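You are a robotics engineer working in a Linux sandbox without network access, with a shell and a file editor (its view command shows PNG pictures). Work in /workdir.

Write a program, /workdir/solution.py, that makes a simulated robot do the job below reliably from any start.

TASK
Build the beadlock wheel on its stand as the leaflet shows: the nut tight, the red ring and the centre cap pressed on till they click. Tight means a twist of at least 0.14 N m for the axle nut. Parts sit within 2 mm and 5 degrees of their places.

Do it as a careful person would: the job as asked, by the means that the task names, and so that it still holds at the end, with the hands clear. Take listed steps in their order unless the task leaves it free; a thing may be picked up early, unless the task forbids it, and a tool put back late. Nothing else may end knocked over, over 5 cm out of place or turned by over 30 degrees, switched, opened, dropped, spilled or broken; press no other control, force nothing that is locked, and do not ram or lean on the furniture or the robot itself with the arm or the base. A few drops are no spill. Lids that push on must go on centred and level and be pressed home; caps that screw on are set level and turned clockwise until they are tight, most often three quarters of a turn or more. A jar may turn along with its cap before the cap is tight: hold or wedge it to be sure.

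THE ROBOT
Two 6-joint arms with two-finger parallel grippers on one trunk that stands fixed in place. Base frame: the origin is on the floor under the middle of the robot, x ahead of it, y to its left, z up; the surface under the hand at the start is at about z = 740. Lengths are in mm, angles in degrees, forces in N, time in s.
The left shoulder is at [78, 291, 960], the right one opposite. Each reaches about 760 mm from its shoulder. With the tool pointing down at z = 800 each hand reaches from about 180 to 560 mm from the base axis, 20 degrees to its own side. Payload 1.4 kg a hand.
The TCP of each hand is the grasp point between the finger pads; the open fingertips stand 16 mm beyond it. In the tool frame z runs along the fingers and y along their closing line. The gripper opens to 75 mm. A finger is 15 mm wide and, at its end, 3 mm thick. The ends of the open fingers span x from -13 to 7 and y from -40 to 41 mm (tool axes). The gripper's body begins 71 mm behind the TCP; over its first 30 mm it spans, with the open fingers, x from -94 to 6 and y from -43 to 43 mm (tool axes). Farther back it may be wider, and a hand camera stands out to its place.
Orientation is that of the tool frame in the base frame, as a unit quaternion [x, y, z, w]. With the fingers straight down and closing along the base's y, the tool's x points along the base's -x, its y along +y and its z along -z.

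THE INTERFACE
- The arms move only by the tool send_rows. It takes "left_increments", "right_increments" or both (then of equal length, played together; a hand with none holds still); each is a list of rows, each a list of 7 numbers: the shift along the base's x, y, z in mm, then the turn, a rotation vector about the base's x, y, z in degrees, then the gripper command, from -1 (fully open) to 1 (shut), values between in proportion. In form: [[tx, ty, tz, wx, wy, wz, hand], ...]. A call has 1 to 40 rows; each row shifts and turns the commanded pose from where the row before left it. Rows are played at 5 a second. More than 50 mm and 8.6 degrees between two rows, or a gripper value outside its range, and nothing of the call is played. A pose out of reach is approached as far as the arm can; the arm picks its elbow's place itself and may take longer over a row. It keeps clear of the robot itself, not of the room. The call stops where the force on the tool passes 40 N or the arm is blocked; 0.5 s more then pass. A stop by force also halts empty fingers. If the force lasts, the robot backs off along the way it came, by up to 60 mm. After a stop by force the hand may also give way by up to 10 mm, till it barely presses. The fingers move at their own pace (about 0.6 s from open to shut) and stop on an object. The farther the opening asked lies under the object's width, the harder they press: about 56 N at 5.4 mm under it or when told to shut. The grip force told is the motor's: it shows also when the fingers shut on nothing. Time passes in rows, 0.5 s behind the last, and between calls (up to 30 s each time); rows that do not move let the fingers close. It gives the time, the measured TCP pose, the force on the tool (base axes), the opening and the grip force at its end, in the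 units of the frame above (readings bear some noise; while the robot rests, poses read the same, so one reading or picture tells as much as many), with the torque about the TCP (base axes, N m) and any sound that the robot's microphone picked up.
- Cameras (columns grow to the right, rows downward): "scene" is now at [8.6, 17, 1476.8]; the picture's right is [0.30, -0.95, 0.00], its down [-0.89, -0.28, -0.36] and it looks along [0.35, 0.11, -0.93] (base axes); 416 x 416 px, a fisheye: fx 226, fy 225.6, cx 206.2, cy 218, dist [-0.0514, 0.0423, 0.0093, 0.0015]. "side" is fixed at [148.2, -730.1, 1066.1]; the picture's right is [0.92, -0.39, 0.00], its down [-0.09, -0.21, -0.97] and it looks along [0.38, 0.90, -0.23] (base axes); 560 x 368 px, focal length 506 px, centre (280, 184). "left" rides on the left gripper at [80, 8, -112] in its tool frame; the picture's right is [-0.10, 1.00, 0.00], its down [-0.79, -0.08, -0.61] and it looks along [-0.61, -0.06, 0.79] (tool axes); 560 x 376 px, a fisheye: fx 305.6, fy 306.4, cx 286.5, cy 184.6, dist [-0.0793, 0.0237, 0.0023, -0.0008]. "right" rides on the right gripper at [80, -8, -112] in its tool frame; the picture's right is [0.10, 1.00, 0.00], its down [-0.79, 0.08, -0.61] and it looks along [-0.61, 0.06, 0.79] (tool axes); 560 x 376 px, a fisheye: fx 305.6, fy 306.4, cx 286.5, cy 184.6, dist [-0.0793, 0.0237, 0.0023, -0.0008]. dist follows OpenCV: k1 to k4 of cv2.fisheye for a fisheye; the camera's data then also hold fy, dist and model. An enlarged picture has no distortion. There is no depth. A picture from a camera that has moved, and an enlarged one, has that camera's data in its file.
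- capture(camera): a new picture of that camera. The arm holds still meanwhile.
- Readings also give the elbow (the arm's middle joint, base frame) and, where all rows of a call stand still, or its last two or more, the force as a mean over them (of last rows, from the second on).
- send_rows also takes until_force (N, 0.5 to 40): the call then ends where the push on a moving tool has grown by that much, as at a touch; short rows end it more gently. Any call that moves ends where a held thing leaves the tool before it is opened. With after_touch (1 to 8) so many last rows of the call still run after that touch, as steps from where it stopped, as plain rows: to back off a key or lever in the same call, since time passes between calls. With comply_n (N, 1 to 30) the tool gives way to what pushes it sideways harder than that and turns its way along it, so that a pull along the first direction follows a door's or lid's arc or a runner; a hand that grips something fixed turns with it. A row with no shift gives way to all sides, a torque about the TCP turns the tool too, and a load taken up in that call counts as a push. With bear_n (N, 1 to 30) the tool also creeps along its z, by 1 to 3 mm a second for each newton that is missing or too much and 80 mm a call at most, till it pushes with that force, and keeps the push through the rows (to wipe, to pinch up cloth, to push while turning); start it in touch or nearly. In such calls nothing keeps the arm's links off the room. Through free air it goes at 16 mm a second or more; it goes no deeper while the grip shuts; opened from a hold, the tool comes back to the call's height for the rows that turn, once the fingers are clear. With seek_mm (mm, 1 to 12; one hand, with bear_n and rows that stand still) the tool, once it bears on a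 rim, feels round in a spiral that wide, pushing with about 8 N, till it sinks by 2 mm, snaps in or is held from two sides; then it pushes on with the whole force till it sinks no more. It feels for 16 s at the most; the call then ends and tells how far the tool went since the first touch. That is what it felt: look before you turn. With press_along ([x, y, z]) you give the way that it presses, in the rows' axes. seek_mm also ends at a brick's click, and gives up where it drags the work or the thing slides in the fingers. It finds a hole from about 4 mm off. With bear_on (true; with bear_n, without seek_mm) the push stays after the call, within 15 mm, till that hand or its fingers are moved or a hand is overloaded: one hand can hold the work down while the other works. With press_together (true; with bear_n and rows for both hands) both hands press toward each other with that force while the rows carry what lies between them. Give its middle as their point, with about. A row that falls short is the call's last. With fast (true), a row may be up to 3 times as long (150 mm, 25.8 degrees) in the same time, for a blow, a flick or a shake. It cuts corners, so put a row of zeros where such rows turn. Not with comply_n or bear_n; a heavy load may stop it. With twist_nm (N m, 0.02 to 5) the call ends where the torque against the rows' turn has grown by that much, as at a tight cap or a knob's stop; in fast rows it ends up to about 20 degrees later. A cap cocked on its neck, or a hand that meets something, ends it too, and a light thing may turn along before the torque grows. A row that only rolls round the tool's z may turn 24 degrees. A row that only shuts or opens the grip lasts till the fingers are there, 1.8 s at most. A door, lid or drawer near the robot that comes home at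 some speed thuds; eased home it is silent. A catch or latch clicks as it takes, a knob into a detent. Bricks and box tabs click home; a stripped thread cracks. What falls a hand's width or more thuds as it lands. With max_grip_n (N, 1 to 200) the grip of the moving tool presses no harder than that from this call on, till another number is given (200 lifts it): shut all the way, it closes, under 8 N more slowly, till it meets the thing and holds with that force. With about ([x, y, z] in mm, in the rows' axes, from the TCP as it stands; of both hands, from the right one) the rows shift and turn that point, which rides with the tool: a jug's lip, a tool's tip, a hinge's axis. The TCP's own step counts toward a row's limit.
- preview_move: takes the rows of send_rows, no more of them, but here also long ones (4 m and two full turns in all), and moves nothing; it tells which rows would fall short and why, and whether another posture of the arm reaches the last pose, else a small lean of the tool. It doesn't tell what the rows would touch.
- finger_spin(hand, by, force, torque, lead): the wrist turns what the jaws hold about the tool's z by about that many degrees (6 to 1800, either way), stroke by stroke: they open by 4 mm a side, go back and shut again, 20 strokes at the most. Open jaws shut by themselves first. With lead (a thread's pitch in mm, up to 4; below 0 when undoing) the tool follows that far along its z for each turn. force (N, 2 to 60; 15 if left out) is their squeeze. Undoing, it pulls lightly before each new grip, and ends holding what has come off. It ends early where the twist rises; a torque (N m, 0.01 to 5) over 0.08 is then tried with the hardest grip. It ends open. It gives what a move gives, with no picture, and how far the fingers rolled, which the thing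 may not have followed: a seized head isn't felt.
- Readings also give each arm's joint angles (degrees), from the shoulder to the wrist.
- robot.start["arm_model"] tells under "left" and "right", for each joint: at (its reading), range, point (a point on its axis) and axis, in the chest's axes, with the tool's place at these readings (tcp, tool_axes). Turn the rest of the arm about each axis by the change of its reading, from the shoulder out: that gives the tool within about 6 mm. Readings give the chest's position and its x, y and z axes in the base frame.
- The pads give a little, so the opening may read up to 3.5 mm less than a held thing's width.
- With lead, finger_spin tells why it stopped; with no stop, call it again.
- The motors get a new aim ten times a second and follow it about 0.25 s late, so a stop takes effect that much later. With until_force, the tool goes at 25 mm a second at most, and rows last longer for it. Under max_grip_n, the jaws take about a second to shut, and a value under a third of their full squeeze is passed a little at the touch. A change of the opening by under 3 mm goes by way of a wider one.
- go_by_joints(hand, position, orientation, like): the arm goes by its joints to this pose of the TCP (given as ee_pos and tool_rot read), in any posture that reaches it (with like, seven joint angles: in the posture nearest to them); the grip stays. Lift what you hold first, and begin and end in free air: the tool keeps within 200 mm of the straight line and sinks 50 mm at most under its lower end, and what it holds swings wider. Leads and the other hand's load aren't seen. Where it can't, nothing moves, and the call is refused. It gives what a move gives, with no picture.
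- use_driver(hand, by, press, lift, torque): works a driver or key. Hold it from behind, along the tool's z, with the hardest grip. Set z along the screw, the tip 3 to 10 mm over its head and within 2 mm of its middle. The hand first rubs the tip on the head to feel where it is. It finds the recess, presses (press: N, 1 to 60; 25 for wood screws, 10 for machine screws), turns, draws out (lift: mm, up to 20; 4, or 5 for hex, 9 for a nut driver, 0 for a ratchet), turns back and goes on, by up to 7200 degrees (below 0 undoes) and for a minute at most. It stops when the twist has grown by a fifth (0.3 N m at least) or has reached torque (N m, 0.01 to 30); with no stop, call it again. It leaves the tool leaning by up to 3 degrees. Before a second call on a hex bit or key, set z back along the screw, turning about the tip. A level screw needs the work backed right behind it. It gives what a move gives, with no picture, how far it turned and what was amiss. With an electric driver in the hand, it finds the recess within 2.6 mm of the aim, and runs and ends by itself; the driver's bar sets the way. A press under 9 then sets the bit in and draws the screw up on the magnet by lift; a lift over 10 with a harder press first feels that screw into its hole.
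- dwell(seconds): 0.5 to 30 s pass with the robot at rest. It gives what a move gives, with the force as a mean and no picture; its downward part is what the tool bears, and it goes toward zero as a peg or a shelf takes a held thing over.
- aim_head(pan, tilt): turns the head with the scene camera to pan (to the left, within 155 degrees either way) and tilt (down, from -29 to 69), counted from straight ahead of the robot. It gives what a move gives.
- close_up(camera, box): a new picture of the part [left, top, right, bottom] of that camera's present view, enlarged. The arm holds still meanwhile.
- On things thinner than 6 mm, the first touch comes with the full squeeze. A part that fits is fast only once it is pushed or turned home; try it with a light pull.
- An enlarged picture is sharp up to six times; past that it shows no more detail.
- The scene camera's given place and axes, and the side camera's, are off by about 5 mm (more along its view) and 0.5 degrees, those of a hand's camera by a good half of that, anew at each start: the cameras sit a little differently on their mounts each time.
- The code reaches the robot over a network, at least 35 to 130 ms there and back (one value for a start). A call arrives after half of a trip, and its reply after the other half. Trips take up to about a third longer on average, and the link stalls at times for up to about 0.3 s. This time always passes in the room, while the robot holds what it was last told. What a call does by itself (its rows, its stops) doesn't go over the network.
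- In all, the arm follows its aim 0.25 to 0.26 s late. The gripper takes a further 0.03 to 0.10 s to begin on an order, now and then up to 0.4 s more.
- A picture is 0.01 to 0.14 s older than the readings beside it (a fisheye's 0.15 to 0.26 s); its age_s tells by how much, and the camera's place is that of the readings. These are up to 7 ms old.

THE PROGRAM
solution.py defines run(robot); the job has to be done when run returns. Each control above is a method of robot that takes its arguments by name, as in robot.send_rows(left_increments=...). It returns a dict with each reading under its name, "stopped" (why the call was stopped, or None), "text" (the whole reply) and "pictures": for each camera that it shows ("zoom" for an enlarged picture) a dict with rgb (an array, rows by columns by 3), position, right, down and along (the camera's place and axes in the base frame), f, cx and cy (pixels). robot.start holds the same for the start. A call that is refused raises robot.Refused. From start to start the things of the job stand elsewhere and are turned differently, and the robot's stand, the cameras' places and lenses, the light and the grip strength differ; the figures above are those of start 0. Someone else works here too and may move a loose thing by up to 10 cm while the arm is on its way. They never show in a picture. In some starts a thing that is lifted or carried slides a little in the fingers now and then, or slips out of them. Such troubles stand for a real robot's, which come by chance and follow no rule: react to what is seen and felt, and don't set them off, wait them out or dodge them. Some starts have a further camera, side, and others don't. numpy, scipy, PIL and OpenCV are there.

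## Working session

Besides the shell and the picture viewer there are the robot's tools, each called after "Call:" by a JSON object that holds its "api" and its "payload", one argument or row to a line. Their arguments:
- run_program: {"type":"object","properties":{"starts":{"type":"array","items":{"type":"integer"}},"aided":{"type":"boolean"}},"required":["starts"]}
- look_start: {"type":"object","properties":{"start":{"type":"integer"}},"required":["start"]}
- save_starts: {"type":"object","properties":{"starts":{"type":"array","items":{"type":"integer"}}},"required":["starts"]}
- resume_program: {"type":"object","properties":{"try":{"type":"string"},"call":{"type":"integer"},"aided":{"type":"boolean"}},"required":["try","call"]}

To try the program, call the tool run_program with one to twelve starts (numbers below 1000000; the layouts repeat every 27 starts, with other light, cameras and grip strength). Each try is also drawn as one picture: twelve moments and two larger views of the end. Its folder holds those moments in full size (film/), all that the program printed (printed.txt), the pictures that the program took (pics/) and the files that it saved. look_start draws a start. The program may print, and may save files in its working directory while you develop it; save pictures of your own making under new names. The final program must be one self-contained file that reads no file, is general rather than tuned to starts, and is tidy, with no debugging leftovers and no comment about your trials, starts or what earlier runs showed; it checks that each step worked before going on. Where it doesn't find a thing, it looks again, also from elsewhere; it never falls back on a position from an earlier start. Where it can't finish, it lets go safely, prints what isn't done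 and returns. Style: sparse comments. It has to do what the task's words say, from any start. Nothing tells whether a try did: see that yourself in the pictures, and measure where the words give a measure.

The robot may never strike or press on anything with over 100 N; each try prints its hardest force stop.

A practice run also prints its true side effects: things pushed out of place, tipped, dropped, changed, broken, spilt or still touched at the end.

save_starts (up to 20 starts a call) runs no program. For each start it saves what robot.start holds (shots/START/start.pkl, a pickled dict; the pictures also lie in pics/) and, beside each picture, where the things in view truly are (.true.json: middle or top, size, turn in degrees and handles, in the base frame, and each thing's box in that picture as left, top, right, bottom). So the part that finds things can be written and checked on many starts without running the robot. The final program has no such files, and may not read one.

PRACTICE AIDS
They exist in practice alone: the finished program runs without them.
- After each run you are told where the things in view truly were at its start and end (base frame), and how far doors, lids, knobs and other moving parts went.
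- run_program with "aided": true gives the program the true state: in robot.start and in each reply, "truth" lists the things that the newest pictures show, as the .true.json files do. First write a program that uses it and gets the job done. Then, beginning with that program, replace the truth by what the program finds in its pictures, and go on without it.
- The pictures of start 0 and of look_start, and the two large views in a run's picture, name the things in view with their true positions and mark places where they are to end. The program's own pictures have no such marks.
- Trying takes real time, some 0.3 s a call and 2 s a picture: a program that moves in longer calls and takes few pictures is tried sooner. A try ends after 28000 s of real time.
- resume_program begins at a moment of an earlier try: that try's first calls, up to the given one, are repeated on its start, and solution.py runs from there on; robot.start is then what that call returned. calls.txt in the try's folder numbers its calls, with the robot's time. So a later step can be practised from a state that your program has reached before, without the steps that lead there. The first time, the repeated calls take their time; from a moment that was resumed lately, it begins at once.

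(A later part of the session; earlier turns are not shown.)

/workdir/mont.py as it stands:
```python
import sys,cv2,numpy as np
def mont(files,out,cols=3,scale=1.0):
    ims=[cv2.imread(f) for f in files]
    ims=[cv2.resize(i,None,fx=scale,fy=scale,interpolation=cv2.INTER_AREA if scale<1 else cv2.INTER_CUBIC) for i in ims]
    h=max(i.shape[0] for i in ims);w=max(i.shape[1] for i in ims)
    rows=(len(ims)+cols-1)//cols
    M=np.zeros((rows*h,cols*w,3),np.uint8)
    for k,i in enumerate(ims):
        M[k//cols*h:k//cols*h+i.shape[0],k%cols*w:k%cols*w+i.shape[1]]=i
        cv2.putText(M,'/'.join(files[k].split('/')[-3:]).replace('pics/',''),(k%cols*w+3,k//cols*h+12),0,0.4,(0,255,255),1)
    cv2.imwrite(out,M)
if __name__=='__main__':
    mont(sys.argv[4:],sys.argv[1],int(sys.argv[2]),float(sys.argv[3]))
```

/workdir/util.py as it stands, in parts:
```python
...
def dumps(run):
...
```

```bash
cd /workdir && grep -v "fix\|   stand\|   hand\|still\|since\|  lag\|locate" runs/029_start1/log.txt | cut -c1-260; ls runs/029_start1; head -30 runs/029_start1/calls.txt | cut -c1-200; tail -3 runs/029_start1/calls.txt | cut -c1-200; cat runs/029_start1/printed.txt
```

```text
===== hub 2.0
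plan 3.96 right [np.float64(38.0), 20]
fingers [-3.73  1.81  5.7 ] 0.78
anchor [  1.38 -12.37  -3.68   2.63  -1.5   -3.92] [ 14.78 -20.99  -0.  ] -45.15 0.53
plan 3.61 right [np.float64(37.92133760352419), 20]
above [-0.79 -0.22 -1.24 -0.09  0.17  0.94]
down [-0.8  -0.62 -0.67 -0.2   0.17  0.84] [ 0.1 -0.1  2.2]
gap 13.4 14 [-0.84 -1.04 -0.95 -0.27  0.24  0.82] [-0.2 -0.3  0.3]
   grip [-0.04  0.28  0.   -0.2   0.53 -0.91] 0.54
 rehearse [ 1.21  0.65 -0.02] 0.21
 rehearse [ 0.82 -0.07  0.46] 0.11
 rehearse [ 1.31 -0.92  0.6 ] 0.1
 rehearse [ 0.58  1.02 -0.26] 0.42
 try [ 0.46  0.32 67.62] 0.12 [0.8 0.3 1.7] []
 deeper [ 0.35 -0.08 65.14] 0.22 [2.5 2.  0.1] []
lowered [ 0.  -0.2  2.8]
pressed [-0.04 -0.   26.87] [-2.1 -1.9  5.6]
placed [-0.13 -0.11 26.13] -0.56 0.16 0.56
hub [-0.12 -0.04 26.09] 156.77 0.56
===== back rim half 2.0
plan 6.54 left [np.float64(-18.376534852978477), 20]
fingers [-2.02  1.4   2.15] 0.95
anchor [ 4.99  8.77 -0.6   1.91  2.17 -0.01] [-0.03 -0.35  0.  ] -44.89 0.52
plan 5.81 left [np.float64(-18.406361629596795), 20]
above [-0.68 -0.5  -1.43  0.2   0.27  0.04]
down [ 0.43 -0.31 -0.47 -0.07 -0.29  0.02] [0.2 1.3 7.4]
gap 54.8 56 [ 0.03 -0.17 -1.76  0.03 -0.22  0.1 ] [-0.6  1.4 -0.8]
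   grip [ 0.07  0.17  0.   -0.07 -0.3   0.12] 0.78
 rehearse [1.07 2.47 0.66] 0.31
 rehearse [ 0.13  0.9  -0.14] 0.07
 rehearse [-1.67  0.37  0.08] 0.16
 rehearse [ 0.93 -0.76 -0.26] 0.07
 try [-0.85 -0.04 43.28] 0.24 [0.1 1.4 1.2] []
lowered [0.3 0.1 2.1]
pressed [-0.04 -0.06 17.5 ] [-0.7  1.7  6.4]
placed [ 0.23  0.03 17.84] -0.08 0.09 0.67
===== tyre 140.4
plan 4.52 left [np.float64(34.011747039985465), -45]
plan 4.49 left [np.float64(34.03527973256919), -45]
above [ 0.26  0.65 -1.57 -0.11  0.31 -0.01]
down [ 2.2   1.02 -0.2  -0.18 -0.57 -0.06] [-2.3  2.1  5.9]
gap 41.8 43 [ 1.16  1.27 -2.33  0.01 -0.36 -0.1 ] [-0.6  0.2  0. ]
   grip [-0.14 -0.46  0.6   0.52 -0.89 -0.  ] 0.67
 rehearse [-2.36  3.53 -3.27] 1.31
 rehearse [-1.7   2.63 -3.94] 1.11
 rehearse [-0.75  1.99 -3.31] 0.75
 rehearse [-0.14  1.49 -2.54] 0.64
 try [ 0.58  0.58 23.7 ] 0.29 [-0.4  1.9  4.6] []
 wiggle [ 0.07  0.36 23.48] 0.15 [1.3 1.4 4. ] []
 rehearse [ 0.69 -0.58 -1.13] 0.16
 rehearse [ 0.94 -0.97 -0.08] 0.14
 rehearse [-0.53 -1.66  0.06] 0.25
 rehearse [ 1.12 -2.27  0.54] 0.32
 try [ 0.2  -2.21 23.49] 0.12 [-1.6  0.8  3.3] []
 wiggle [ 0.61 -1.96 23.09] 0.24 [-1.8  1.5  3.9] []
 rehearse [ 0.14 -0.9  -1.07] 0.1
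 rehearse [ 0.62 -0.51 -0.11] 0.3
 rehearse [0.28 1.02 1.08] 0.17
 rehearse [ 1.02  1.03 -0.15] 0.1
 try [ 0.21  0.41 19.74] 0.53 [0.1 0.8 3.2] []
lowered [ 4.3 -1.3 -1. ]
pressed [ 0.45  0.23 19.66] [-1.8  0.8  6.2]
placed [-0.05  0.03 19.5 ] -0.01 0.14 0.87
===== brass ring 254.0
plan 9.91 right [np.float64(105.32903323413956), 30]
plan 9.16 right [np.float64(105.371635595501), 30]
above [ 1.11  1.07  2.27  0.75 -0.28  0.23]
above [ 1.44  0.82 -0.28 -0.3   0.06 -0.44]
down [ 0.16  0.08  0.7   0.13 -0.2  -0.04] [-0.2 -0.3  1.5]
gap 50.0 50.7 [ 0.08 -0.17  0.59  0.08 -0.17 -0.13] [-1.1 -0.6 -0.7]
   grip [ 0.74 -0.91  0.01  0.03  0.25 -0.03] 0.72
 rehearse [ 1.93 -4.64 -1.16] 1.06
 rehearse [ 2.27 -1.84 -2.09] 0.7
 rehearse [ 0.32 -1.03  0.38] 0.15
 rehearse [ 0.42 -0.96 -2.05] 0.14
 try [ 0.69  1.63 58.93] 0.99 [ 0.9 -0.1  2.4] []
 wiggle [-1.02 -4.32 52.87] 2.41 [-1.1 -1.2  0.5] []
lowered [ 1.5  1.4 -0.2]
placed [-0.18  0.04 30.19] 0.31 0.41 0.68
hub [-0.01 -0.38 25.86] 157.45 0.73
===== front rim half 263.4
plan 3.82 right [np.float64(49.40248900665445), 10]
plan 3.83 right [np.float64(49.512239727094475), 10]
above [-4.01 -2.48 -1.79 -0.77  0.57 -0.06]
above [-0.41  0.52 -1.45 -0.64  0.5   0.13]
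down [ 1.56  1.7   0.11  0.37 -0.38  0.32] [ 0.7 -0.5  5.4]
gap 42.0 43.4 [ 1.09  1.82 -0.32  0.23 -0.36  0.44] [ 0.7  0.5 -0.2]
   grip [ 0.15 -0.07  0.    0.05 -0.01 -0.05] 0.68
 rehearse [0.45 3.27 1.97] 0.47
 rehearse [-0.51 -0.38 -0.5 ] 0.19
 try [-0.25 -1.38 49.35] 0.2 [ 0.7 -0.1  1.4] []
 deeper [-0.2  -0.27 45.93] 0.21 [-1.9 -1.3  1. ] []
lowered [ 2.7  1.7 -0.2]
pressed [-0.32 -0.31 43.26] [-1.  -0.8  5.1]
placed [-0.12 -0.2  43.81] -0.09 0.27 0.71
===== nut
plan 2.98 right [np.float64(23.093373006775355), 20]
plan 2.95 right [np.float64(23.11817732147581), 20]
above [-0.4   0.11 -2.38  0.06  0.47  0.17]
down [ 0.1  -0.17  0.07  0.14  0.17  0.11] [ 0.1 -1.1  1.6]
gap 18.5 20 [-0.29  0.06 -0.13  0.04  0.24  0.14] [2.7 0.  0.8]
   grip [-0.15  0.29 -0.   -0.02  0.18 -0.01] 0.61
 rehearse [ 0.09  0.29 -0.28] 0.13
 try [ 0.02 -0.55 67.68] 0.85 [ 1.1 -0.5  3.6] []
press [ 0.09 -0.67 67.71] [-1.3 -1.8  7.5] []
range -90.0 90.0
stroke 0 None lag [ 0.29  1.27 -1.03  0.66  0.67  0.68] F [-3.8 -3.9  2.5] T [0.03 0.07 0.05] gap 19.0 ["right joints allow a turn about the tool's z of: [20.0, -210.0]"] pos [-0.47 -0.8  67.23] 0.18
  nut [-0.06  0.04 66.76] 0.55 hand [-1.55 -0.08 -0.34] stand [410.09 -34.84 740.04] -44.86
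stroke 1 None lag [ 0.24  1.51 -1.38  0.92  0.37  0.81] F [-3.8 -3.7  2.4] T [0.04 0.05 0.07] gap 18.9 ["right joints allow a turn about the tool's z of: [20.0, -210.0]"] pos [ 0.04 -1.16 66.66] 0.36
  nut [-0.06  0.06 66.48] 0.58 hand [-0.24 -0.73  0.27] stand [410.09 -34.84 740.04] -44.86
stroke 2 None lag [ 0.2   1.07 -0.89  0.56  0.52  0.84] F [-4.4 -3.4  2.9] T [0.06 0.05 0.08] gap 19.0 ["right joints allow a turn about the tool's z of: [20.0, -210.0]"] pos [-0.73 -1.05 65.11] 0.42
  nut [-0.06 -0.1  65.92] 0.56 hand [-0.65 -1.82  0.04] stand [410.09 -34.84 740.04] -44.86
stroke 3 None lag [ 0.18  1.2  -1.01  0.59  0.33  0.83] F [-4.6 -4.6  1.7] T [0.03 0.05 0.06] gap 19.2 ["right joints allow a turn about the tool's z of: [20.0, -210.0]"] pos [-0.24 -1.27 65.13] 0.43
  nut [-0.07  0.12 65.34] 0.54 hand [ 0.3  -0.67  0.37] stand [410.09 -34.84 740.04] -44.86
stroke 4 None lag [ 0.2   1.   -0.5   0.11  0.41  1.11] F [-5.1 -5.   3. ] T [ 0.02 -0.01  0.03] gap 19.2 ["right joints allow a turn about the tool's z of: [20.0, -210.0]"] pos [-0.4 -1.3 65.1] 0.67
  nut [-0.2  -0.1  64.73] 0.53 hand [ 0.5  -1.43 -0.06] stand [410.09 -34.84 740.04] -44.86
stroke 5 None lag [ 0.19  1.1  -0.71  0.24  0.5   0.65] F [-4.9 -3.8  2.9] T [0.08 0.01 0.05] gap 19.2 ["right joints allow a turn about the tool's z of: [20.0, -210.0]"] pos [-0.78 -1.25 64.31] 0.25
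  nut [-0.15 -0.02 64.23] 0.53 hand [-0.25 -1.37  0.26] stand [410.09 -34.84 740.04] -44.86
stroke 6 None lag [ 0.27  1.03 -0.84  0.47  0.41  0.76] F [-2.9 -4.2  1.9] T [0.07 0.07 0.06] gap 19.1 ["right joints allow a turn about the tool's z of: [20.0, -210.0]"] pos [ 0.15 -1.38 62.77] 0.27
  nut [-0.27 -0.34 63.55] 0.52 hand [-1.06 -1.75 -0.58] stand [410.09 -34.84 740.04] -44.86
stroke 7 None lag [ 0.26  1.15 -0.98  0.5   0.41  0.63] F [-3.6 -4.2  1.9] T [0.07 0.02 0.06] gap 19.0 ["right joints allow a turn about the tool's z of: [20.0, -210.0]"] pos [ 0.07 -1.56 62.45] 0.17
  nut [ 0.09 -0.01 63.43] 0.5 hand [-0.09 -1.29  0.42] stand [410.09 -34.84 740.04] -44.86
stroke 8 None lag [ 0.13  1.12 -0.99  0.58  0.33  0.71] F [-4.  -3.5  1.8] T [0.02 0.05 0.08] gap 19.0 ["right joints allow a turn about the tool's z of: [20.0, -210.0]"] pos [-0.6  -1.32 62.07] 0.36
  nut [ 0.16 -0.12 62.92] 0.49 hand [-0.   -1.34  0.15] stand [410.09 -34.84 740.04] -44.86
stroke 9 None lag [ 0.1   1.2  -1.11  0.66  0.23  0.75] F [-3.6 -4.1  1.4] T [0.06 0.05 0.06] gap 18.9 ["right joints allow a turn about the tool's z of: [20.0, -210.0]"] pos [-0.56 -1.44 61.71] 0.44
  nut [ 0.28  0.04 62.49] 0.48 hand [ 1.64 -0.39  0.29] stand [410.09 -34.84 740.04] -44.86
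stroke 10 None lag [ 0.15  1.01 -0.64  0.18  0.54  0.74] F [-3.6 -4.   2.6] T [ 0.06 -0.02  0.07] gap 19.0 ["right joints allow a turn about the tool's z of: [20.0, -210.0]"] pos [-1.21 -1.41 61.64] 0.37
  nut [-0.1  -0.26 61.95] 0.49 hand [ 0.39 -1.56  0.18] stand [410.09 -34.84 740.04] -44.86
stroke 11 None lag [ 0.16  1.33 -0.78  0.29  0.51  1.26] F [-4.4 -3.8  3. ] T [0.03 0.04 0.11] gap 18.8 ["right joints allow a turn about the tool's z of: [20.0, -210.0]"] pos [-1.08 -1.29 62.97] 0.86
  nut [-0.01 -0.25 61.5 ] 0.45 hand [-0.81 -2.    0.13] stand [410.09 -34.84 740.04] -44.86
stroke 12 None lag [ 0.36  0.82 -0.76  0.32 -0.47  0.75] F [-3.1 -4.   1.4] T [0.05 0.06 0.08] gap 18.8 ["right joints allow a turn about the tool's z of: [20.0, -210.0]"] pos [ 3.76 -2.52 59.25] 0.19
  nut [-0.1  -0.13 61.38] 0.5 hand [ 1.19 -1.33 -0.14] stand [410.09 -34.84 740.04] -44.86
stroke 13 None lag [ 0.34  0.89 -1.06  0.7  -0.55  0.83] F [-4.1 -6.   0.4] T [ 0.07 -0.01  0.09] gap 18.9 ["right joints allow a turn about the tool's z of: [20.0, -210.0]"] pos [ 3.88 -2.42 58.49] 0.28
  nut [-0.26 -0.01 61.29] 0.47 hand [-0.17 -1.29 -0.53] stand [410.09 -34.84 740.04] -44.86
stroke 14 None lag [ 0.29  0.79 -1.03  0.76 -0.25  0.92] F [-4.6 -5.5  1.3] T [ 0.08 -0.04  0.1 ] gap 19.2 ["right joints allow a turn about the tool's z of: [20.0, -210.0]"] pos [ 2.5  -2.16 57.62] 0.41
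  nut [ 0.12 -0.23 61.31] 0.51 hand [-0.11 -0.36 -0.36] stand [410.09 -34.84 740.04] -44.86
STOPPED stopped in row 16 (right hand): the torque grew by the amount asked; the commanded pose is now the measured one
stroke 15 stopped in row 16 (right hand): the torque grew by the amount asked; the commanded pose is now the measured one lag [ 0.   -0.76 -0.4   0.06 -0.33  0.02] F [ 1.  -0.7  0.5] T [-0.07  0.04 -0.17] gap 19.2 ["right joints allow a turn about the tool's z
  nut [-0.07 -0.21 61.32] 0.51 hand [-1.31 -0.65 -0.6 ] stand [410.09 -34.84 740.04] -44.86
stroke 16 None lag [ 0.25  1.58 -2.29  2.34 -0.68  3.22] F [-4.  -5.6  2.8] T [0.06 0.01 0.13] gap 19.2 ["right joints allow a turn about the tool's z of: [30.0, -210.0]"] pos [ 3.58 -2.13 58.53] 2.58
  nut [-0.21  0.09 61.1 ] 0.47 hand [-0.55 -1.13 -1.06] stand [410.09 -34.84 740.04] -44.86
stroke 17 None lag [ 0.15  1.15 -1.54  1.67 -0.67  3.31] F [-2.1 -3.3  2. ] T [0.   0.08 0.13] gap 18.7 ["right joints allow a turn about the tool's z of: [30.0, -210.0]"] pos [ 2.83 -1.89 58.19] 2.76
  nut [-0.15 -0.16 61.21] 0.48 hand [-0.68 -1.49 -0.03] stand [410.09 -34.84 740.04] -44.86
stroke 18 None lag [ 0.44  1.63 -2.23  2.32 -1.39  3.51] F [-3.5 -4.8  1.1] T [0.01 0.06 0.12] gap 19.2 ["right joints allow a turn about the tool's z of: [30.0, -210.0]"] pos [ 7.45 -2.48 59.44] 2.65
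  nut [-0.13 -0.37 61.35] 0.49 hand [-0.03 -0.21 -1.03] stand [410.09 -34.84 740.04] -44.86
stroke 19 None lag [ 0.14  1.38 -2.07  2.23 -0.27  3.53] F [-3.4 -5.5  1.5] T [ 0.05 -0.01  0.08] gap 19.2 ["right joints allow a turn about the tool's z of: [30.0, -210.0]"] pos [ 1.37 -1.94 57.71] 2.98
  nut [-0.13 -0.26 61.28] 0.49 hand [-0.88 -0.81 -0.83] stand [410.09 -34.84 740.04] -44.86
stroke 20 None lag [ 0.36  1.45 -2.09  2.17 -1.05  3.42] F [-2.1 -5.6  1.2] T [0.05 0.   0.13] gap 19.0 ["right joints allow a turn about the tool's z of: [30.0, -210.0]"] pos [ 5.69 -2.55 58.53] 2.65
  nut [-0.17 -0.4  61.2 ] 0.48 hand [-0.01 -0.85 -1.17] stand [410.09 -34.84 740.04] -44.86
stroke 21 None lag [ 0.32  1.42 -2.1   2.28 -0.63  3.62] F [-3.7 -5.1  1.6] T [0.03 0.02 0.15] gap 18.8 ["right joints allow a turn about the tool's z of: [30.0, -210.0]"] pos [ 4.   -2.16 57.94] 2.87
  nut [-0.15 -0.1  61.27] 0.5 hand [-0.47 -0.78  0.22] stand [410.09 -34.84 740.04] -44.86
twist 0.1 dq [-0.06 -0.04  0.05 -0.08 -0.03 -0.19] lag 1.77 T [ 0.07 -0.16 -0.02] 18.7 ["right joints allow a turn about the tool's z of: [230.0, -10.0]"]
twist 0.2 dq [-0.08  0.02 -0.04  0.05 -0.01 -0.16] lag 2.28 T [ 0.06 -0.14  0.05] 18.7 ["right joints allow a turn about the tool's z of: [230.0, -10.0]"]
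twist 0.3 dq [-0.13  0.01 -0.    0.   -0.08 -0.11] lag 2.75 T [ 0.08 -0.16  0.09] 18.7 ["right joints allow a turn about the tool's z of: [230.0, -10.0]"]
twist 0.4 dq [-0.2   0.08 -0.16  0.25 -0.1  -0.09] lag 3.25 T [ 0.12 -0.21  0.07] 18.7 ["right joints allow a turn about the tool's z of: [220.0, -10.0]"]
twist 0.5 dq [-0.2   0.09 -0.17  0.23 -0.09 -0.02] lag 3.71 T [ 0.04 -0.25  0.13] 18.7 ["right joints allow a turn about the tool's z of: [220.0, -10.0]"]
twist 0.6 dq [-0.23  0.1  -0.18  0.12 -0.17  0.41] lag 3.8 T [ 0.14 -0.2   0.13] 18.7 ["right joints allow a turn about the tool's z of: [220.0, -10.0]"]
twist 0.7 dq [-0.25  0.2  -0.34  0.25 -0.22  0.79] lag 3.94 T [ 0.08 -0.29  0.13] 18.7 ["right joints allow a turn about the tool's z of: [220.0, -10.0]"]
twist 0.8 dq [-0.28  0.14 -0.25  0.04 -0.29  1.2 ] lag 4.06 T [ 0.1  -0.23  0.16] 18.7 ["right joints allow a turn about the tool's z of: [220.0, -10.0]"]
twist 0.9 dq [-0.32  0.2  -0.34  0.07 -0.39  1.7 ] lag 4.09 T [ 0.1  -0.24  0.19] 18.7 ["right joints allow a turn about the tool's z of: [220.0, -10.0]"]
twist 1.0 dq [-0.37  0.22 -0.35  0.04 -0.51  2.21] lag 4.09 T [ 0.12 -0.22  0.16] 18.7 ["right joints allow a turn about the tool's z of: [220.0, -10.0]"]
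twist 1.1 dq [-0.42  0.23 -0.35 -0.06 -0.64  2.68] lag 4.14 T [ 0.1  -0.22  0.17] 18.7 ["right joints allow a turn about the tool's z of: [220.0, -20.0]"]
twist 1.2 dq [-0.49  0.2  -0.28 -0.2  -0.81  3.12] lag 4.22 T [ 0.06 -0.29  0.16] 18.7 ["right joints allow a turn about the tool's z of: [220.0, -20.0]"]
twist 1.3 dq [-0.5   0.21 -0.29 -0.3  -0.85  3.78] lag 4.08 T [ 0.12 -0.14  0.16] 18.7 ["right joints allow a turn about the tool's z of: [220.0, -20.0]"]
twist 1.4 dq [-0.61  0.34 -0.47 -0.18 -1.09  4.11] lag 4.27 T [-0.03 -0.14  0.17] 18.7 ["right joints allow a turn about the tool's z of: [220.0, -20.0]"]
twist 1.5 dq [-0.65  0.27 -0.37 -0.4  -1.2   4.6 ] lag 4.29 T [ 0.12 -0.28  0.18] 18.7 ["right joints allow a turn about the tool's z of: [220.0, -20.0]"]
(array([-0.16, -0.18, 61.24]), 0.49244146443669856) -44.86
===== red ring
plan 3.07 right [np.float64(13.50231975961645), 10]
plan 3.08 right [np.float64(13.65207854828484), 10]
above [ 1.03 -0.57  0.92 -0.57 -0.32 -2.09]
down [ 1.45  0.03  0.26  0.11 -0.3  -1.6 ] [ 1.3 -1.   7.3]
gap 56.5 58 [ 1.61  0.77 -0.03 -0.03 -0.4  -3.16] [-0.2  0.2  0.4]
   grip [-0.08  0.52 -0.    0.1   0.33  0.01] 0.72
 rehearse [0.94 1.4  1.69] 0.26
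 rehearse [0.39 0.32 0.47] 0.17
["right joints allow a turn about the tool's z of: [120.0, -110.0]", 'heard: snap']
press 3 [ 0.47 -0.23 63.69] [-1.3 -0.4  7.4] ["right joints allow a turn about the tool's z of: [130.0, -110.0]"]
press 8 [ 0.83 -0.72 63.29] [ 0.2  0.5 10.8] ["right joints allow a turn about the tool's z of: [130.0, -110.0]"]
press 14 [ 0.86 -1.07 62.84] [-3.5 -2.  15.9] ["right joints allow a turn about the tool's z of: [130.0, -110.0]"]
press 20 [ 0.87 -1.45 62.41] [-2.9 -1.8 22.5] ["right joints allow a turn about the tool's z of: [130.0, -110.0]"]
height [ 0.07  0.22 64.39] 0.15 0.75
poke 5 [-0.61 -1.37  0.1  -0.06  0.39  1.99] [-2.3 -1.2  7.2] ["right joints allow a turn about the tool's z of: [130.0, -100.0]"]
poke 12 [-0.75 -1.81 -0.58 -0.08  0.51  2.86] [-2.1 -1.7 14.4] ["right joints allow a turn about the tool's z of: [130.0, -100.0]"]
poke 18 [-0.68 -2.76 -1.12 -0.12  0.64  3.81] [-1.1 -1.7 20.3] ["right joints allow a turn about the tool's z of: [140.0, -100.0]"]
poke 24 [-1.49 -3.63 -2.13 -0.27  0.96  4.7 ] [-1.4 -0.8 25.1] ["right joints allow a turn about the tool's z of: [140.0, -100.0]"]
poke 28 [-3.09 -5.71 -7.17 -0.81  1.92  5.87] [-2.4 -0.7 28.3] ["right joints allow a turn about the tool's z of: [140.0, -100.0]"]
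STOPPED stopped in row 5 (right hand): the arm was blocked (hand on something outside); the commanded pose is now the measured one
poke 31 [ 0.62 -2.37 -0.03 -0.09  0.91  6.54] [-0.3  0.6  5.4] ["right joints allow a turn about the tool's z of: [140.0, -100.0]", 'stops so far: 1', 'stopped in row 5 (right hand): the arm was blocked (hand on something outside); the commanded pose is now th
height [ 0.1   0.05 64.35] 0.21 0.76
placed [ 0.01  0.   64.15] 0.07 0.14 0.75
===== cap
plan 4.38 right [np.float64(78.70285643618207), 10]
plan 4.43 right [np.float64(78.8368016181985), 10]
above [ 3.61  6.8   9.33  2.06 -0.42  1.1 ]
above [ 3.51  4.67  6.72  1.21 -0.35  0.35]
above [ 2.63  2.99  3.43  0.9  -0.28 -0.23]
above [ 2.17  1.18  3.27  0.52 -0.32 -0.42]
down [ 1.1   1.06  2.68  0.59 -0.5  -0.13] [0.6 0.  2.7]
gap 17.6 19 [ 1.54  0.08  2.92  0.6  -0.41 -0.35] [-1.2 -1.8  4.6]
   grip [ 0.45 -0.16  0.   -0.13 -0.04 -0.01] 0.63
 rehearse [-0.47 -2.49 -0.54] 0.82
 rehearse [-0.41 -1.71  1.74] 0.88
 rehearse [0.59 0.43 2.15] 0.49
["right joints allow a turn about the tool's z of: [120.0, -110.0]", 'stops so far: 1']
press 3 [-0.31 -0.26 73.78] [-1.8 -1.8  7.8] ["right joints allow a turn about the tool's z of: [120.0, -110.0]", 'stops so far: 1']
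press 8 [-0.68 -0.8  72.57] [-1.3 -0.7 12.4] ["right joints allow a turn about the tool's z of: [120.0, -110.0]", 'heard: snap', 'stops so far: 1']
press 14 [-0.36 -1.25 72.03] [-3.1 -2.8 19.1] ["right joints allow a turn about the tool's z of: [120.0, -110.0]", 'stops so far: 1']
press 20 [-0.11 -2.04 71.54] [-3.  -1.8 25.7] ["right joints allow a turn about the tool's z of: [120.0, -110.0]", 'stops so far: 1']
height [-0.    0.05 72.93] 0.37 0.64
poke 5 [-0.18 -2.29 -0.36 -0.2   0.25 -0.2 ] [-1.  -0.9  8.6] ["right joints allow a turn about the tool's z of: [120.0, -110.0]", 'stops so far: 1']
poke 12 [-0.12 -2.97 -1.11 -0.27  0.38 -0.26] [-3.1 -2.4 16.2] ["right joints allow a turn about the tool's z of: [120.0, -110.0]", 'stops so far: 1']
poke 18 [ 0.1  -3.87 -1.59 -0.47  0.61 -0.33] [-3.1 -1.5 23.5] ["right joints allow a turn about the tool's z of: [120.0, -110.0]", 'stops so far: 1']
poke 24 [-2.5  -5.82 -7.31 -1.27  1.69 -0.39] [-2.2 -0.5 27. ] ["right joints allow a turn about the tool's z of: [120.0, -110.0]", 'stops so far: 1']
STOPPED stopped in row 5 (right hand): the arm was blocked (hand on something outside); the commanded pose is now the measured one
poke 28 [ 0.86 -2.82 -0.91 -0.52  0.8  -0.3 ] [0.2 1.  6.3] ["right joints allow a turn about the tool's z of: [120.0, -110.0]", 'stops so far: 2', 'stopped in row 5 (right hand): the arm was blocked (hand on something outside); the commanded pose is now the m
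STOPPED stopped in row 5 (right hand): the arm was blocked (hand on something outside); the commanded pose is now the measured one
poke 31 [ 0.97 -2.63 -0.72 -0.69  1.02 -0.3 ] [0.9 0.6 5.9] ["right joints allow a turn about the tool's z of: [120.0, -110.0]", 'stops so far: 3', 'stopped in row 5 (right hand): the arm was blocked (hand on something outside); the commanded pose is now the m
height [ 0.    0.24 72.41] 0.34 0.6
placed [-0.07  0.06 73.17] 0.0 0.16 0.62
01_locate.png
02_locate.png
03_grip.png
04_held.png
05_held.png
06_stand.png
07_held.png
08_stand.png
09_held.png
100_held.png
101_stand.png
102_held.png
103_stand.png
104_held.png
105_stand.png
106_stand.png
107_placed.png
108_locate.png
109_locate.png
10_stand.png
110_locate.png
111_grip.png
112_held.png
113_held.png
114_stand.png
115_held.png
116_stand.png
117_held.png
118_stand.png
119_held.png
11_held.png
120_stand.png
121_held.png
122_stand.png
123_held.png
124_stand.png
125_stand.png
126_placed.png
127_locate.png
128_locate.png
129_grip.png
12_stand.png
130_held.png
131_held.png
132_stand.png
133_held.png
134_stand.png
135_held.png
136_stand.png
137_held.png
138_stand.png
139_held.png
13_held.png
140_stand.png
141_stand.png
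142_nut.png
143_stand.png
144_nut.png
145_stand.png
146_nut.png
147_stand.png
148_nut.png
149_stand.png
14_stand.png
150_nut.png
151_stand.png
152_nut.png
153_stand.png
154_nut.png
155_stand.png
156_nut.png
157_stand.png
158_nut.png
159_stand.png
15_held.png
160_nut.png
161_stand.png
162_nut.png
163_stand.png
164_nut.png
165_stand.png
166_nut.png
167_stand.png
168_nut.png
169_stand.png
16_stand.png
170_nut.png
171_stand.png
172_nut.png
173_stand.png
174_nut.png
175_stand.png
176_nut.png
177_stand.png
178_nut.png
179_stand.png
17_held.png
180_nut.png
181_stand.png
182_nut.png
183_stand.png
184_nut.png
185_stand.png
186_nut.png
187_locate.png
188_locate.png
189_grip.png
18_stand.png
190_held.png
191_held.png
192_stand.png
193_held.png
194_stand.png
195_held.png
196_stand.png
197_stand.png
198_height.png
199_stand.png
19_held.png
200_stand.png
201_height.png
202_stand.png
203_placed.png
204_locate.png
205_locate.png
206_locate.png
207_locate.png
208_locate.png
209_grip.png
20_stand.png
210_held.png
211_held.png
212_stand.png
213_held.png
214_stand.png
215_held.png
216_stand.png
217_held.png
218_stand.png
219_stand.png
21_stand.png
220_height.png
221_stand.png
222_stand.png
223_height.png
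224_stand.png
225_placed.png
22_placed.png
23_locate.png
24_locate.png
25_grip.png
26_held.png
27_held.png
28_stand.png
29_held.png
30_stand.png
31_held.png
32_stand.png
33_held.png
34_stand.png
35_held.png
36_stand.png
37_held.png
38_stand.png
39_held.png
40_stand.png
41_stand.png
42_placed.png
43_locate.png
44_locate.png
45_grip.png
46_held.png
47_held.png
48_stand.png
49_held.png
50_stand.png
51_held.png
52_stand.png
53_held.png
54_stand.png
55_held.png
56_stand.png
57_held.png
58_stand.png
59_held.png
60_stand.png
61_held.png
62_stand.png
63_held.png
64_stand.png
65_held.png
66_stand.png
67_held.png
68_stand.png
69_held.png
70_stand.png
71_held.png
72_stand.png
73_held.png
74_stand.png
75_held.png
76_stand.png
77_held.png
78_stand.png
79_held.png
80_stand.png
81_held.png
82_stand.png
83_held.png
84_stand.png
85_stand.png
86_placed.png
87_locate.png
88_locate.png
89_locate.png
90_grip.png
91_held.png
92_held.png
93_stand.png
94_held.png
95_stand.png
96_held.png
97_stand.png
98_held.png
99_stand.png
calls.txt
dump.pkl
film
film.png
log.txt
pics
printed.txt
solution.py
1 2.0 s send_rows
2 4.2 s send_rows
3 8.8 s send_rows
4 10.0 s send_rows
5 10.1 s close_up
6 10.3 s close_up
7 10.9 s close_up
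8 12.6 s send_rows
9 14.4 s send_rows
10 14.5 s close_up
11 15.3 s close_up
12 18.5 s send_rows
13 20.5 s send_rows
14 20.6 s close_up
15 21.4 s close_up
16 24.6 s send_rows
17 25.7 s send_rows
18 27.3 s send_rows
19 27.4 s close_up
20 27.9 s close_up
21 29.7 s send_rows
22 29.8 s close_up
23 31.7 s send_rows
24 33.1 s send_rows
25 34.3 s send_rows
26 35.6 s send_rows
27 35.7 s close_up
28 38.9 s send_rows
29 39.0 s close_up
30 42.4 s send_rows
591 1158.4 s close_up
592 1158.6 s close_up
593 1160.9 s close_up
```

View /workdir/start0/pics/000_scene.png

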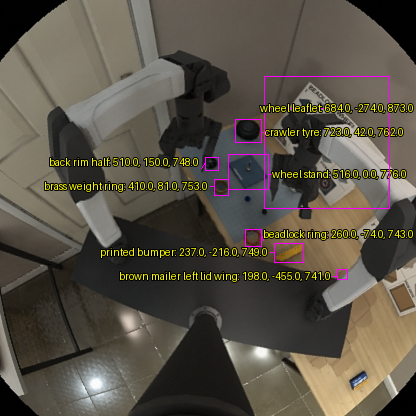

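```bash
cd /workdir && ls v | head -100; ls v | wc -l; grep -il leaflet runs/*/* 2>/dev/null | head; cat runs/029_start1/printed.txt; ls runs
```

```text
1.txt
2.txt
a.png
b.png
4
runs/020_start10/solution.py
runs/020_start2/solution.py
runs/021_start1/solution.py
runs/021_start2/solution.py
runs/022_start1/solution.py
runs/023_start1/solution.py
runs/024_start1/solution.py
runs/025_start1/solution.py
runs/026_start1/solution.py
runs/026_start2/solution.py
003_start2
004_start2
005_start2
006_start2
007_start2
007_start24
008_start0
008_start1
008_start10
008_start11
008_start17
008_start18
008_start2
008_start22
008_start23
008_start26
008_start5
008_start8
009_start2
010_start2
011_start2
012_start2
013_start2
014_start2
015_start2
016_start2
017_start2
018_start2
019_start2
020_start10
020_start2
021_start1
021_start2
022_start1
023_start1
024_start1
025_start1
026_start1
026_start2
027_start1
028_start1
029_start1
```

```bash
cd /workdir && ls shots | head -50; ls shots/0 shots/0/pics 2>/dev/null; ls runs/003_start2 runs/003_start2/pics | head -60; ls pics | head
```

```text
0
1
10
11
12
13
14
15
16
17
18
19
2
20
21
22
23
24
25
26
3
4
5
6
7
8
9
shots/0:
pics
start.pkl

shots/0/pics:
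000_left.json
000_left.png
000_left.true.json
000_right.json
000_right.png
000_right.true.json
000_scene.json
000_scene.png
000_scene.true.json
000_side.json
000_side.png
000_side.true.json
runs/003_start2:
calls.txt
film
film.png
pics
printed.txt
solution.py

runs/003_start2/pics:
000_left.json
000_left.png
000_right.json
000_right.png
000_scene.json
000_scene.png
000_side.json
000_side.png
003_scene.json
003_scene.png
004_zoom.json
004_zoom.png
005_zoom.json
005_zoom.png
006_zoom.json
006_zoom.png
007_zoom.json
007_zoom.png
008_zoom.json
008_zoom.png
009_zoom.json
009_zoom.png
```

```bash
cd /workdir && python3 mont.py v/a.png 3 1.0 runs/003_start2/pics/00[4-9]_zoom.png; python3 -c "
import json
for c in ['scene','side']:
    d=json.load(open('shots/0/pics/000_%s.true.json'%c)); print(json.dumps(d)[:2500])
"
```

```text
{"time_s": 0.0, "things": [{"name": "hexagon hub", "centre": [577.0, 215.0, 758.0], "size": [22.0, 22.0, 36.0], "yaw": 100.0, "tilt": 0, "foot_top_z": [740.0, 775.0]}, {"name": "back rim half", "centre": [510.0, 150.0, 748.0], "size": [56.0, 56.0, 15.0], "yaw": -101.0, "tilt": 0, "foot_top_z": [740.0, 755.0], "box": [205, 157, 218, 170]}, {"name": "brass weight ring", "centre": [410.0, 81.0, 753.0], "size": [51.0, 51.0, 26.0], "yaw": 33.0, "tilt": 0, "foot_top_z": [740.0, 766.0], "box": [214, 179, 228, 195]}, {"name": "crawler tyre", "centre": [723.0, 42.0, 762.0], "size": [106.0, 106.0, 44.0], "yaw": -104.0, "tilt": 0, "foot_top_z": [740.0, 784.0], "box": [235, 119, 261, 142]}, {"name": "front rim half", "centre": [501.0, -196.0, 753.0], "size": [56.0, 56.0, 25.0], "yaw": -152.0, "tilt": 0, "foot_top_z": [740.0, 765.0]}, {"name": "axle nut", "centre": [395.0, -25.0, 748.0], "size": [20.0, 20.0, 17.0], "yaw": 106.0, "tilt": 0, "foot_top_z": [740.0, 757.0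]}, {"name": "beadlock ring", "centre": [260.0, -74.0, 743.0], "size": [58.0, 58.0, 7.0], "yaw": -88.0, "tilt": 0, "foot_top_z": [740.0, 747.0], "box": [245, 229, 261, 246]}, {"name": "centre cap", "centre": [365.0, -95.0, 745.0], "size": [19.0, 19.0, 11.0], "yaw": 129.0, "tilt": 0, "foot_top_z": [740.0, 751.0]}, {"name": "printed bumper", "centre": [237.0, -216.0, 749.0], "size": [116.0, 24.0, 17.0], "yaw": -51.0, "tilt": 0, "foot_top_z": [740.0, 757.0], "box": [274, 243, 303, 262]}, {"name": "wheel stand", "centre": [516.0, 0.0, 776.0], "size": [124.0, 110.0, 73.0], "yaw": -135.0, "tilt": 0, "foot_top_z": [740.0, 813.0], "box": [228, 154, 268, 189]}, {"name": "brown mailer left inner wall", "centre": [144.0, -283.0, 741.0], "handles": [[159.0, -269.0, 741.0]], "moves": "turns", "axis": [0.71, -0.71, 0.0], "pivot": [124.0, -303.0, 741.0], "now": -0.0, "shut_open": [90.0, 0.0]}, {"name": "brown mailer left wall top", "centre": [122.0, -306.0, 741.0], "moves": "turns", "axis": [0.71, -0.71, 0.0], "pivot": [119.0, -308.0, 741.0], "now": -0.0, "shut_open": [90.0, 0.0]}, {"name": "brown mailer left outer wall", "centre": [99.0, -328.0, 741.0], "moves": "turns", "axis": [0.71, -0.71, 0.0], "pivot": [78.0, -349.0, 741.0], "now": -0.0, "shut_open": [90.0, 0.0]}, {"name": "brown mailer left back ear", "centre": [147.0, -392.0, 741.0], "handles": [[157.0, -377.0, 741.0]], "moves": "turns", "axis": [0.71, -0.71, 0.0], "pivot": [133.0, -409.0, 741.0], "now": 0.0, "shut_open": [90.0, 0.0]}, {"name": "brown mailer left 
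{"time_s": 0.0, "things": [{"name": "hexagon hub", "centre": [577.0, 215.0, 758.0], "size": [22.0, 22.0, 36.0], "yaw": 100.0, "tilt": 0, "foot_top_z": [740.0, 775.0], "box": [285, 202, 295, 220]}, {"name": "back rim half", "centre": [510.0, 150.0, 748.0], "size": [56.0, 56.0, 15.0], "yaw": -101.0, "tilt": 0, "foot_top_z": [740.0, 755.0], "box": [259, 221, 287, 236]}, {"name": "brass weight ring", "centre": [410.0, 81.0, 753.0], "size": [51.0, 51.0, 26.0], "yaw": 33.0, "tilt": 0, "foot_top_z": [740.0, 766.0], "box": [221, 232, 250, 255]}, {"name": "crawler tyre", "centre": [723.0, 42.0, 762.0], "size": [106.0, 106.0, 44.0], "yaw": -104.0, "tilt": 0, "foot_top_z": [740.0, 784.0], "box": [367, 206, 424, 243]}, {"name": "front rim half", "centre": [501.0, -196.0, 753.0], "size": [56.0, 56.0, 25.0], "yaw": -152.0, "tilt": 0, "foot_top_z": [740.0, 765.0], "box": [343, 285, 385, 316]}, {"name": "axle nut", "centre": [395.0, -25.0, 748.0], "size": [20.0, 20.0, 17.0], "yaw": 106.0, "tilt": 0, "foot_top_z": [740.0, 757.0], "box": [242, 263, 254, 276]}, {"name": "beadlock ring", "centre": [260.0, -74.0, 743.0], "size": [58.0, 58.0, 7.0], "yaw": -88.0, "tilt": 0, "foot_top_z": [740.0, 747.0], "box": [148, 289, 191, 312]}, {"name": "centre cap", "centre": [365.0, -95.0, 745.0], "size": [19.0, 19.0, 11.0], "yaw": 129.0, "tilt": 0, "foot_top_z": [740.0, 751.0], "box": [238, 286, 251, 298]}, {"name": "printed bumper", "centre": [237.0, -216.0, 749.0], "size": [116.0, 24.0, 17.0], "yaw": -51.0, "tilt": 0, "foot_top_z": [740.0, 757.0], "box": [136, 329, 221, 368]}, {"name": "wheel stand", "centre": [516.0, 0.0, 776.0], "size": [124.0, 110.0, 73.0], "yaw": -135.0, "tilt": 0, "foot_top_z": [740.0, 813.0], "box": [267, 217, 349, 274]}, {"name": "brown mailer left inner wall", "centre": [144.0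, -283.0, 741.0], "handles": [[159.0, -269.0, 741.0]], "moves": "turns", "axis": [0.71, -0.71, 0.0], "pivot": [124.0, -303.0, 741.0], "now": -0.0, "shut_open": [90.0, 0.0]}, {"name": "brown mailer left wall top", "centre": [122.0, -306.0, 741.0], "moves": "turns", "axis": [0.71, -0.71, 0.0], "pivot": [119.0, -308.0, 741.0], "now": -0.0, "shut_open": [90.0, 0.0]}, {"name": "brown mailer left outer wall", "centre": [99.0, -328.0, 741.0], "moves": "turns", "axis": [0.71, -0.71, 0.0], "pivot": [78.0, -349.0, 741.0], "now": -0.0, "shut_open": [90.0, 0.0]}, {"name": "brown mailer left back ear", "centre": [147.0, -392.0, 741.0], "handles": [[157.0, -377.0, 741.0]], "moves": "turns", "axis": [0.7
```

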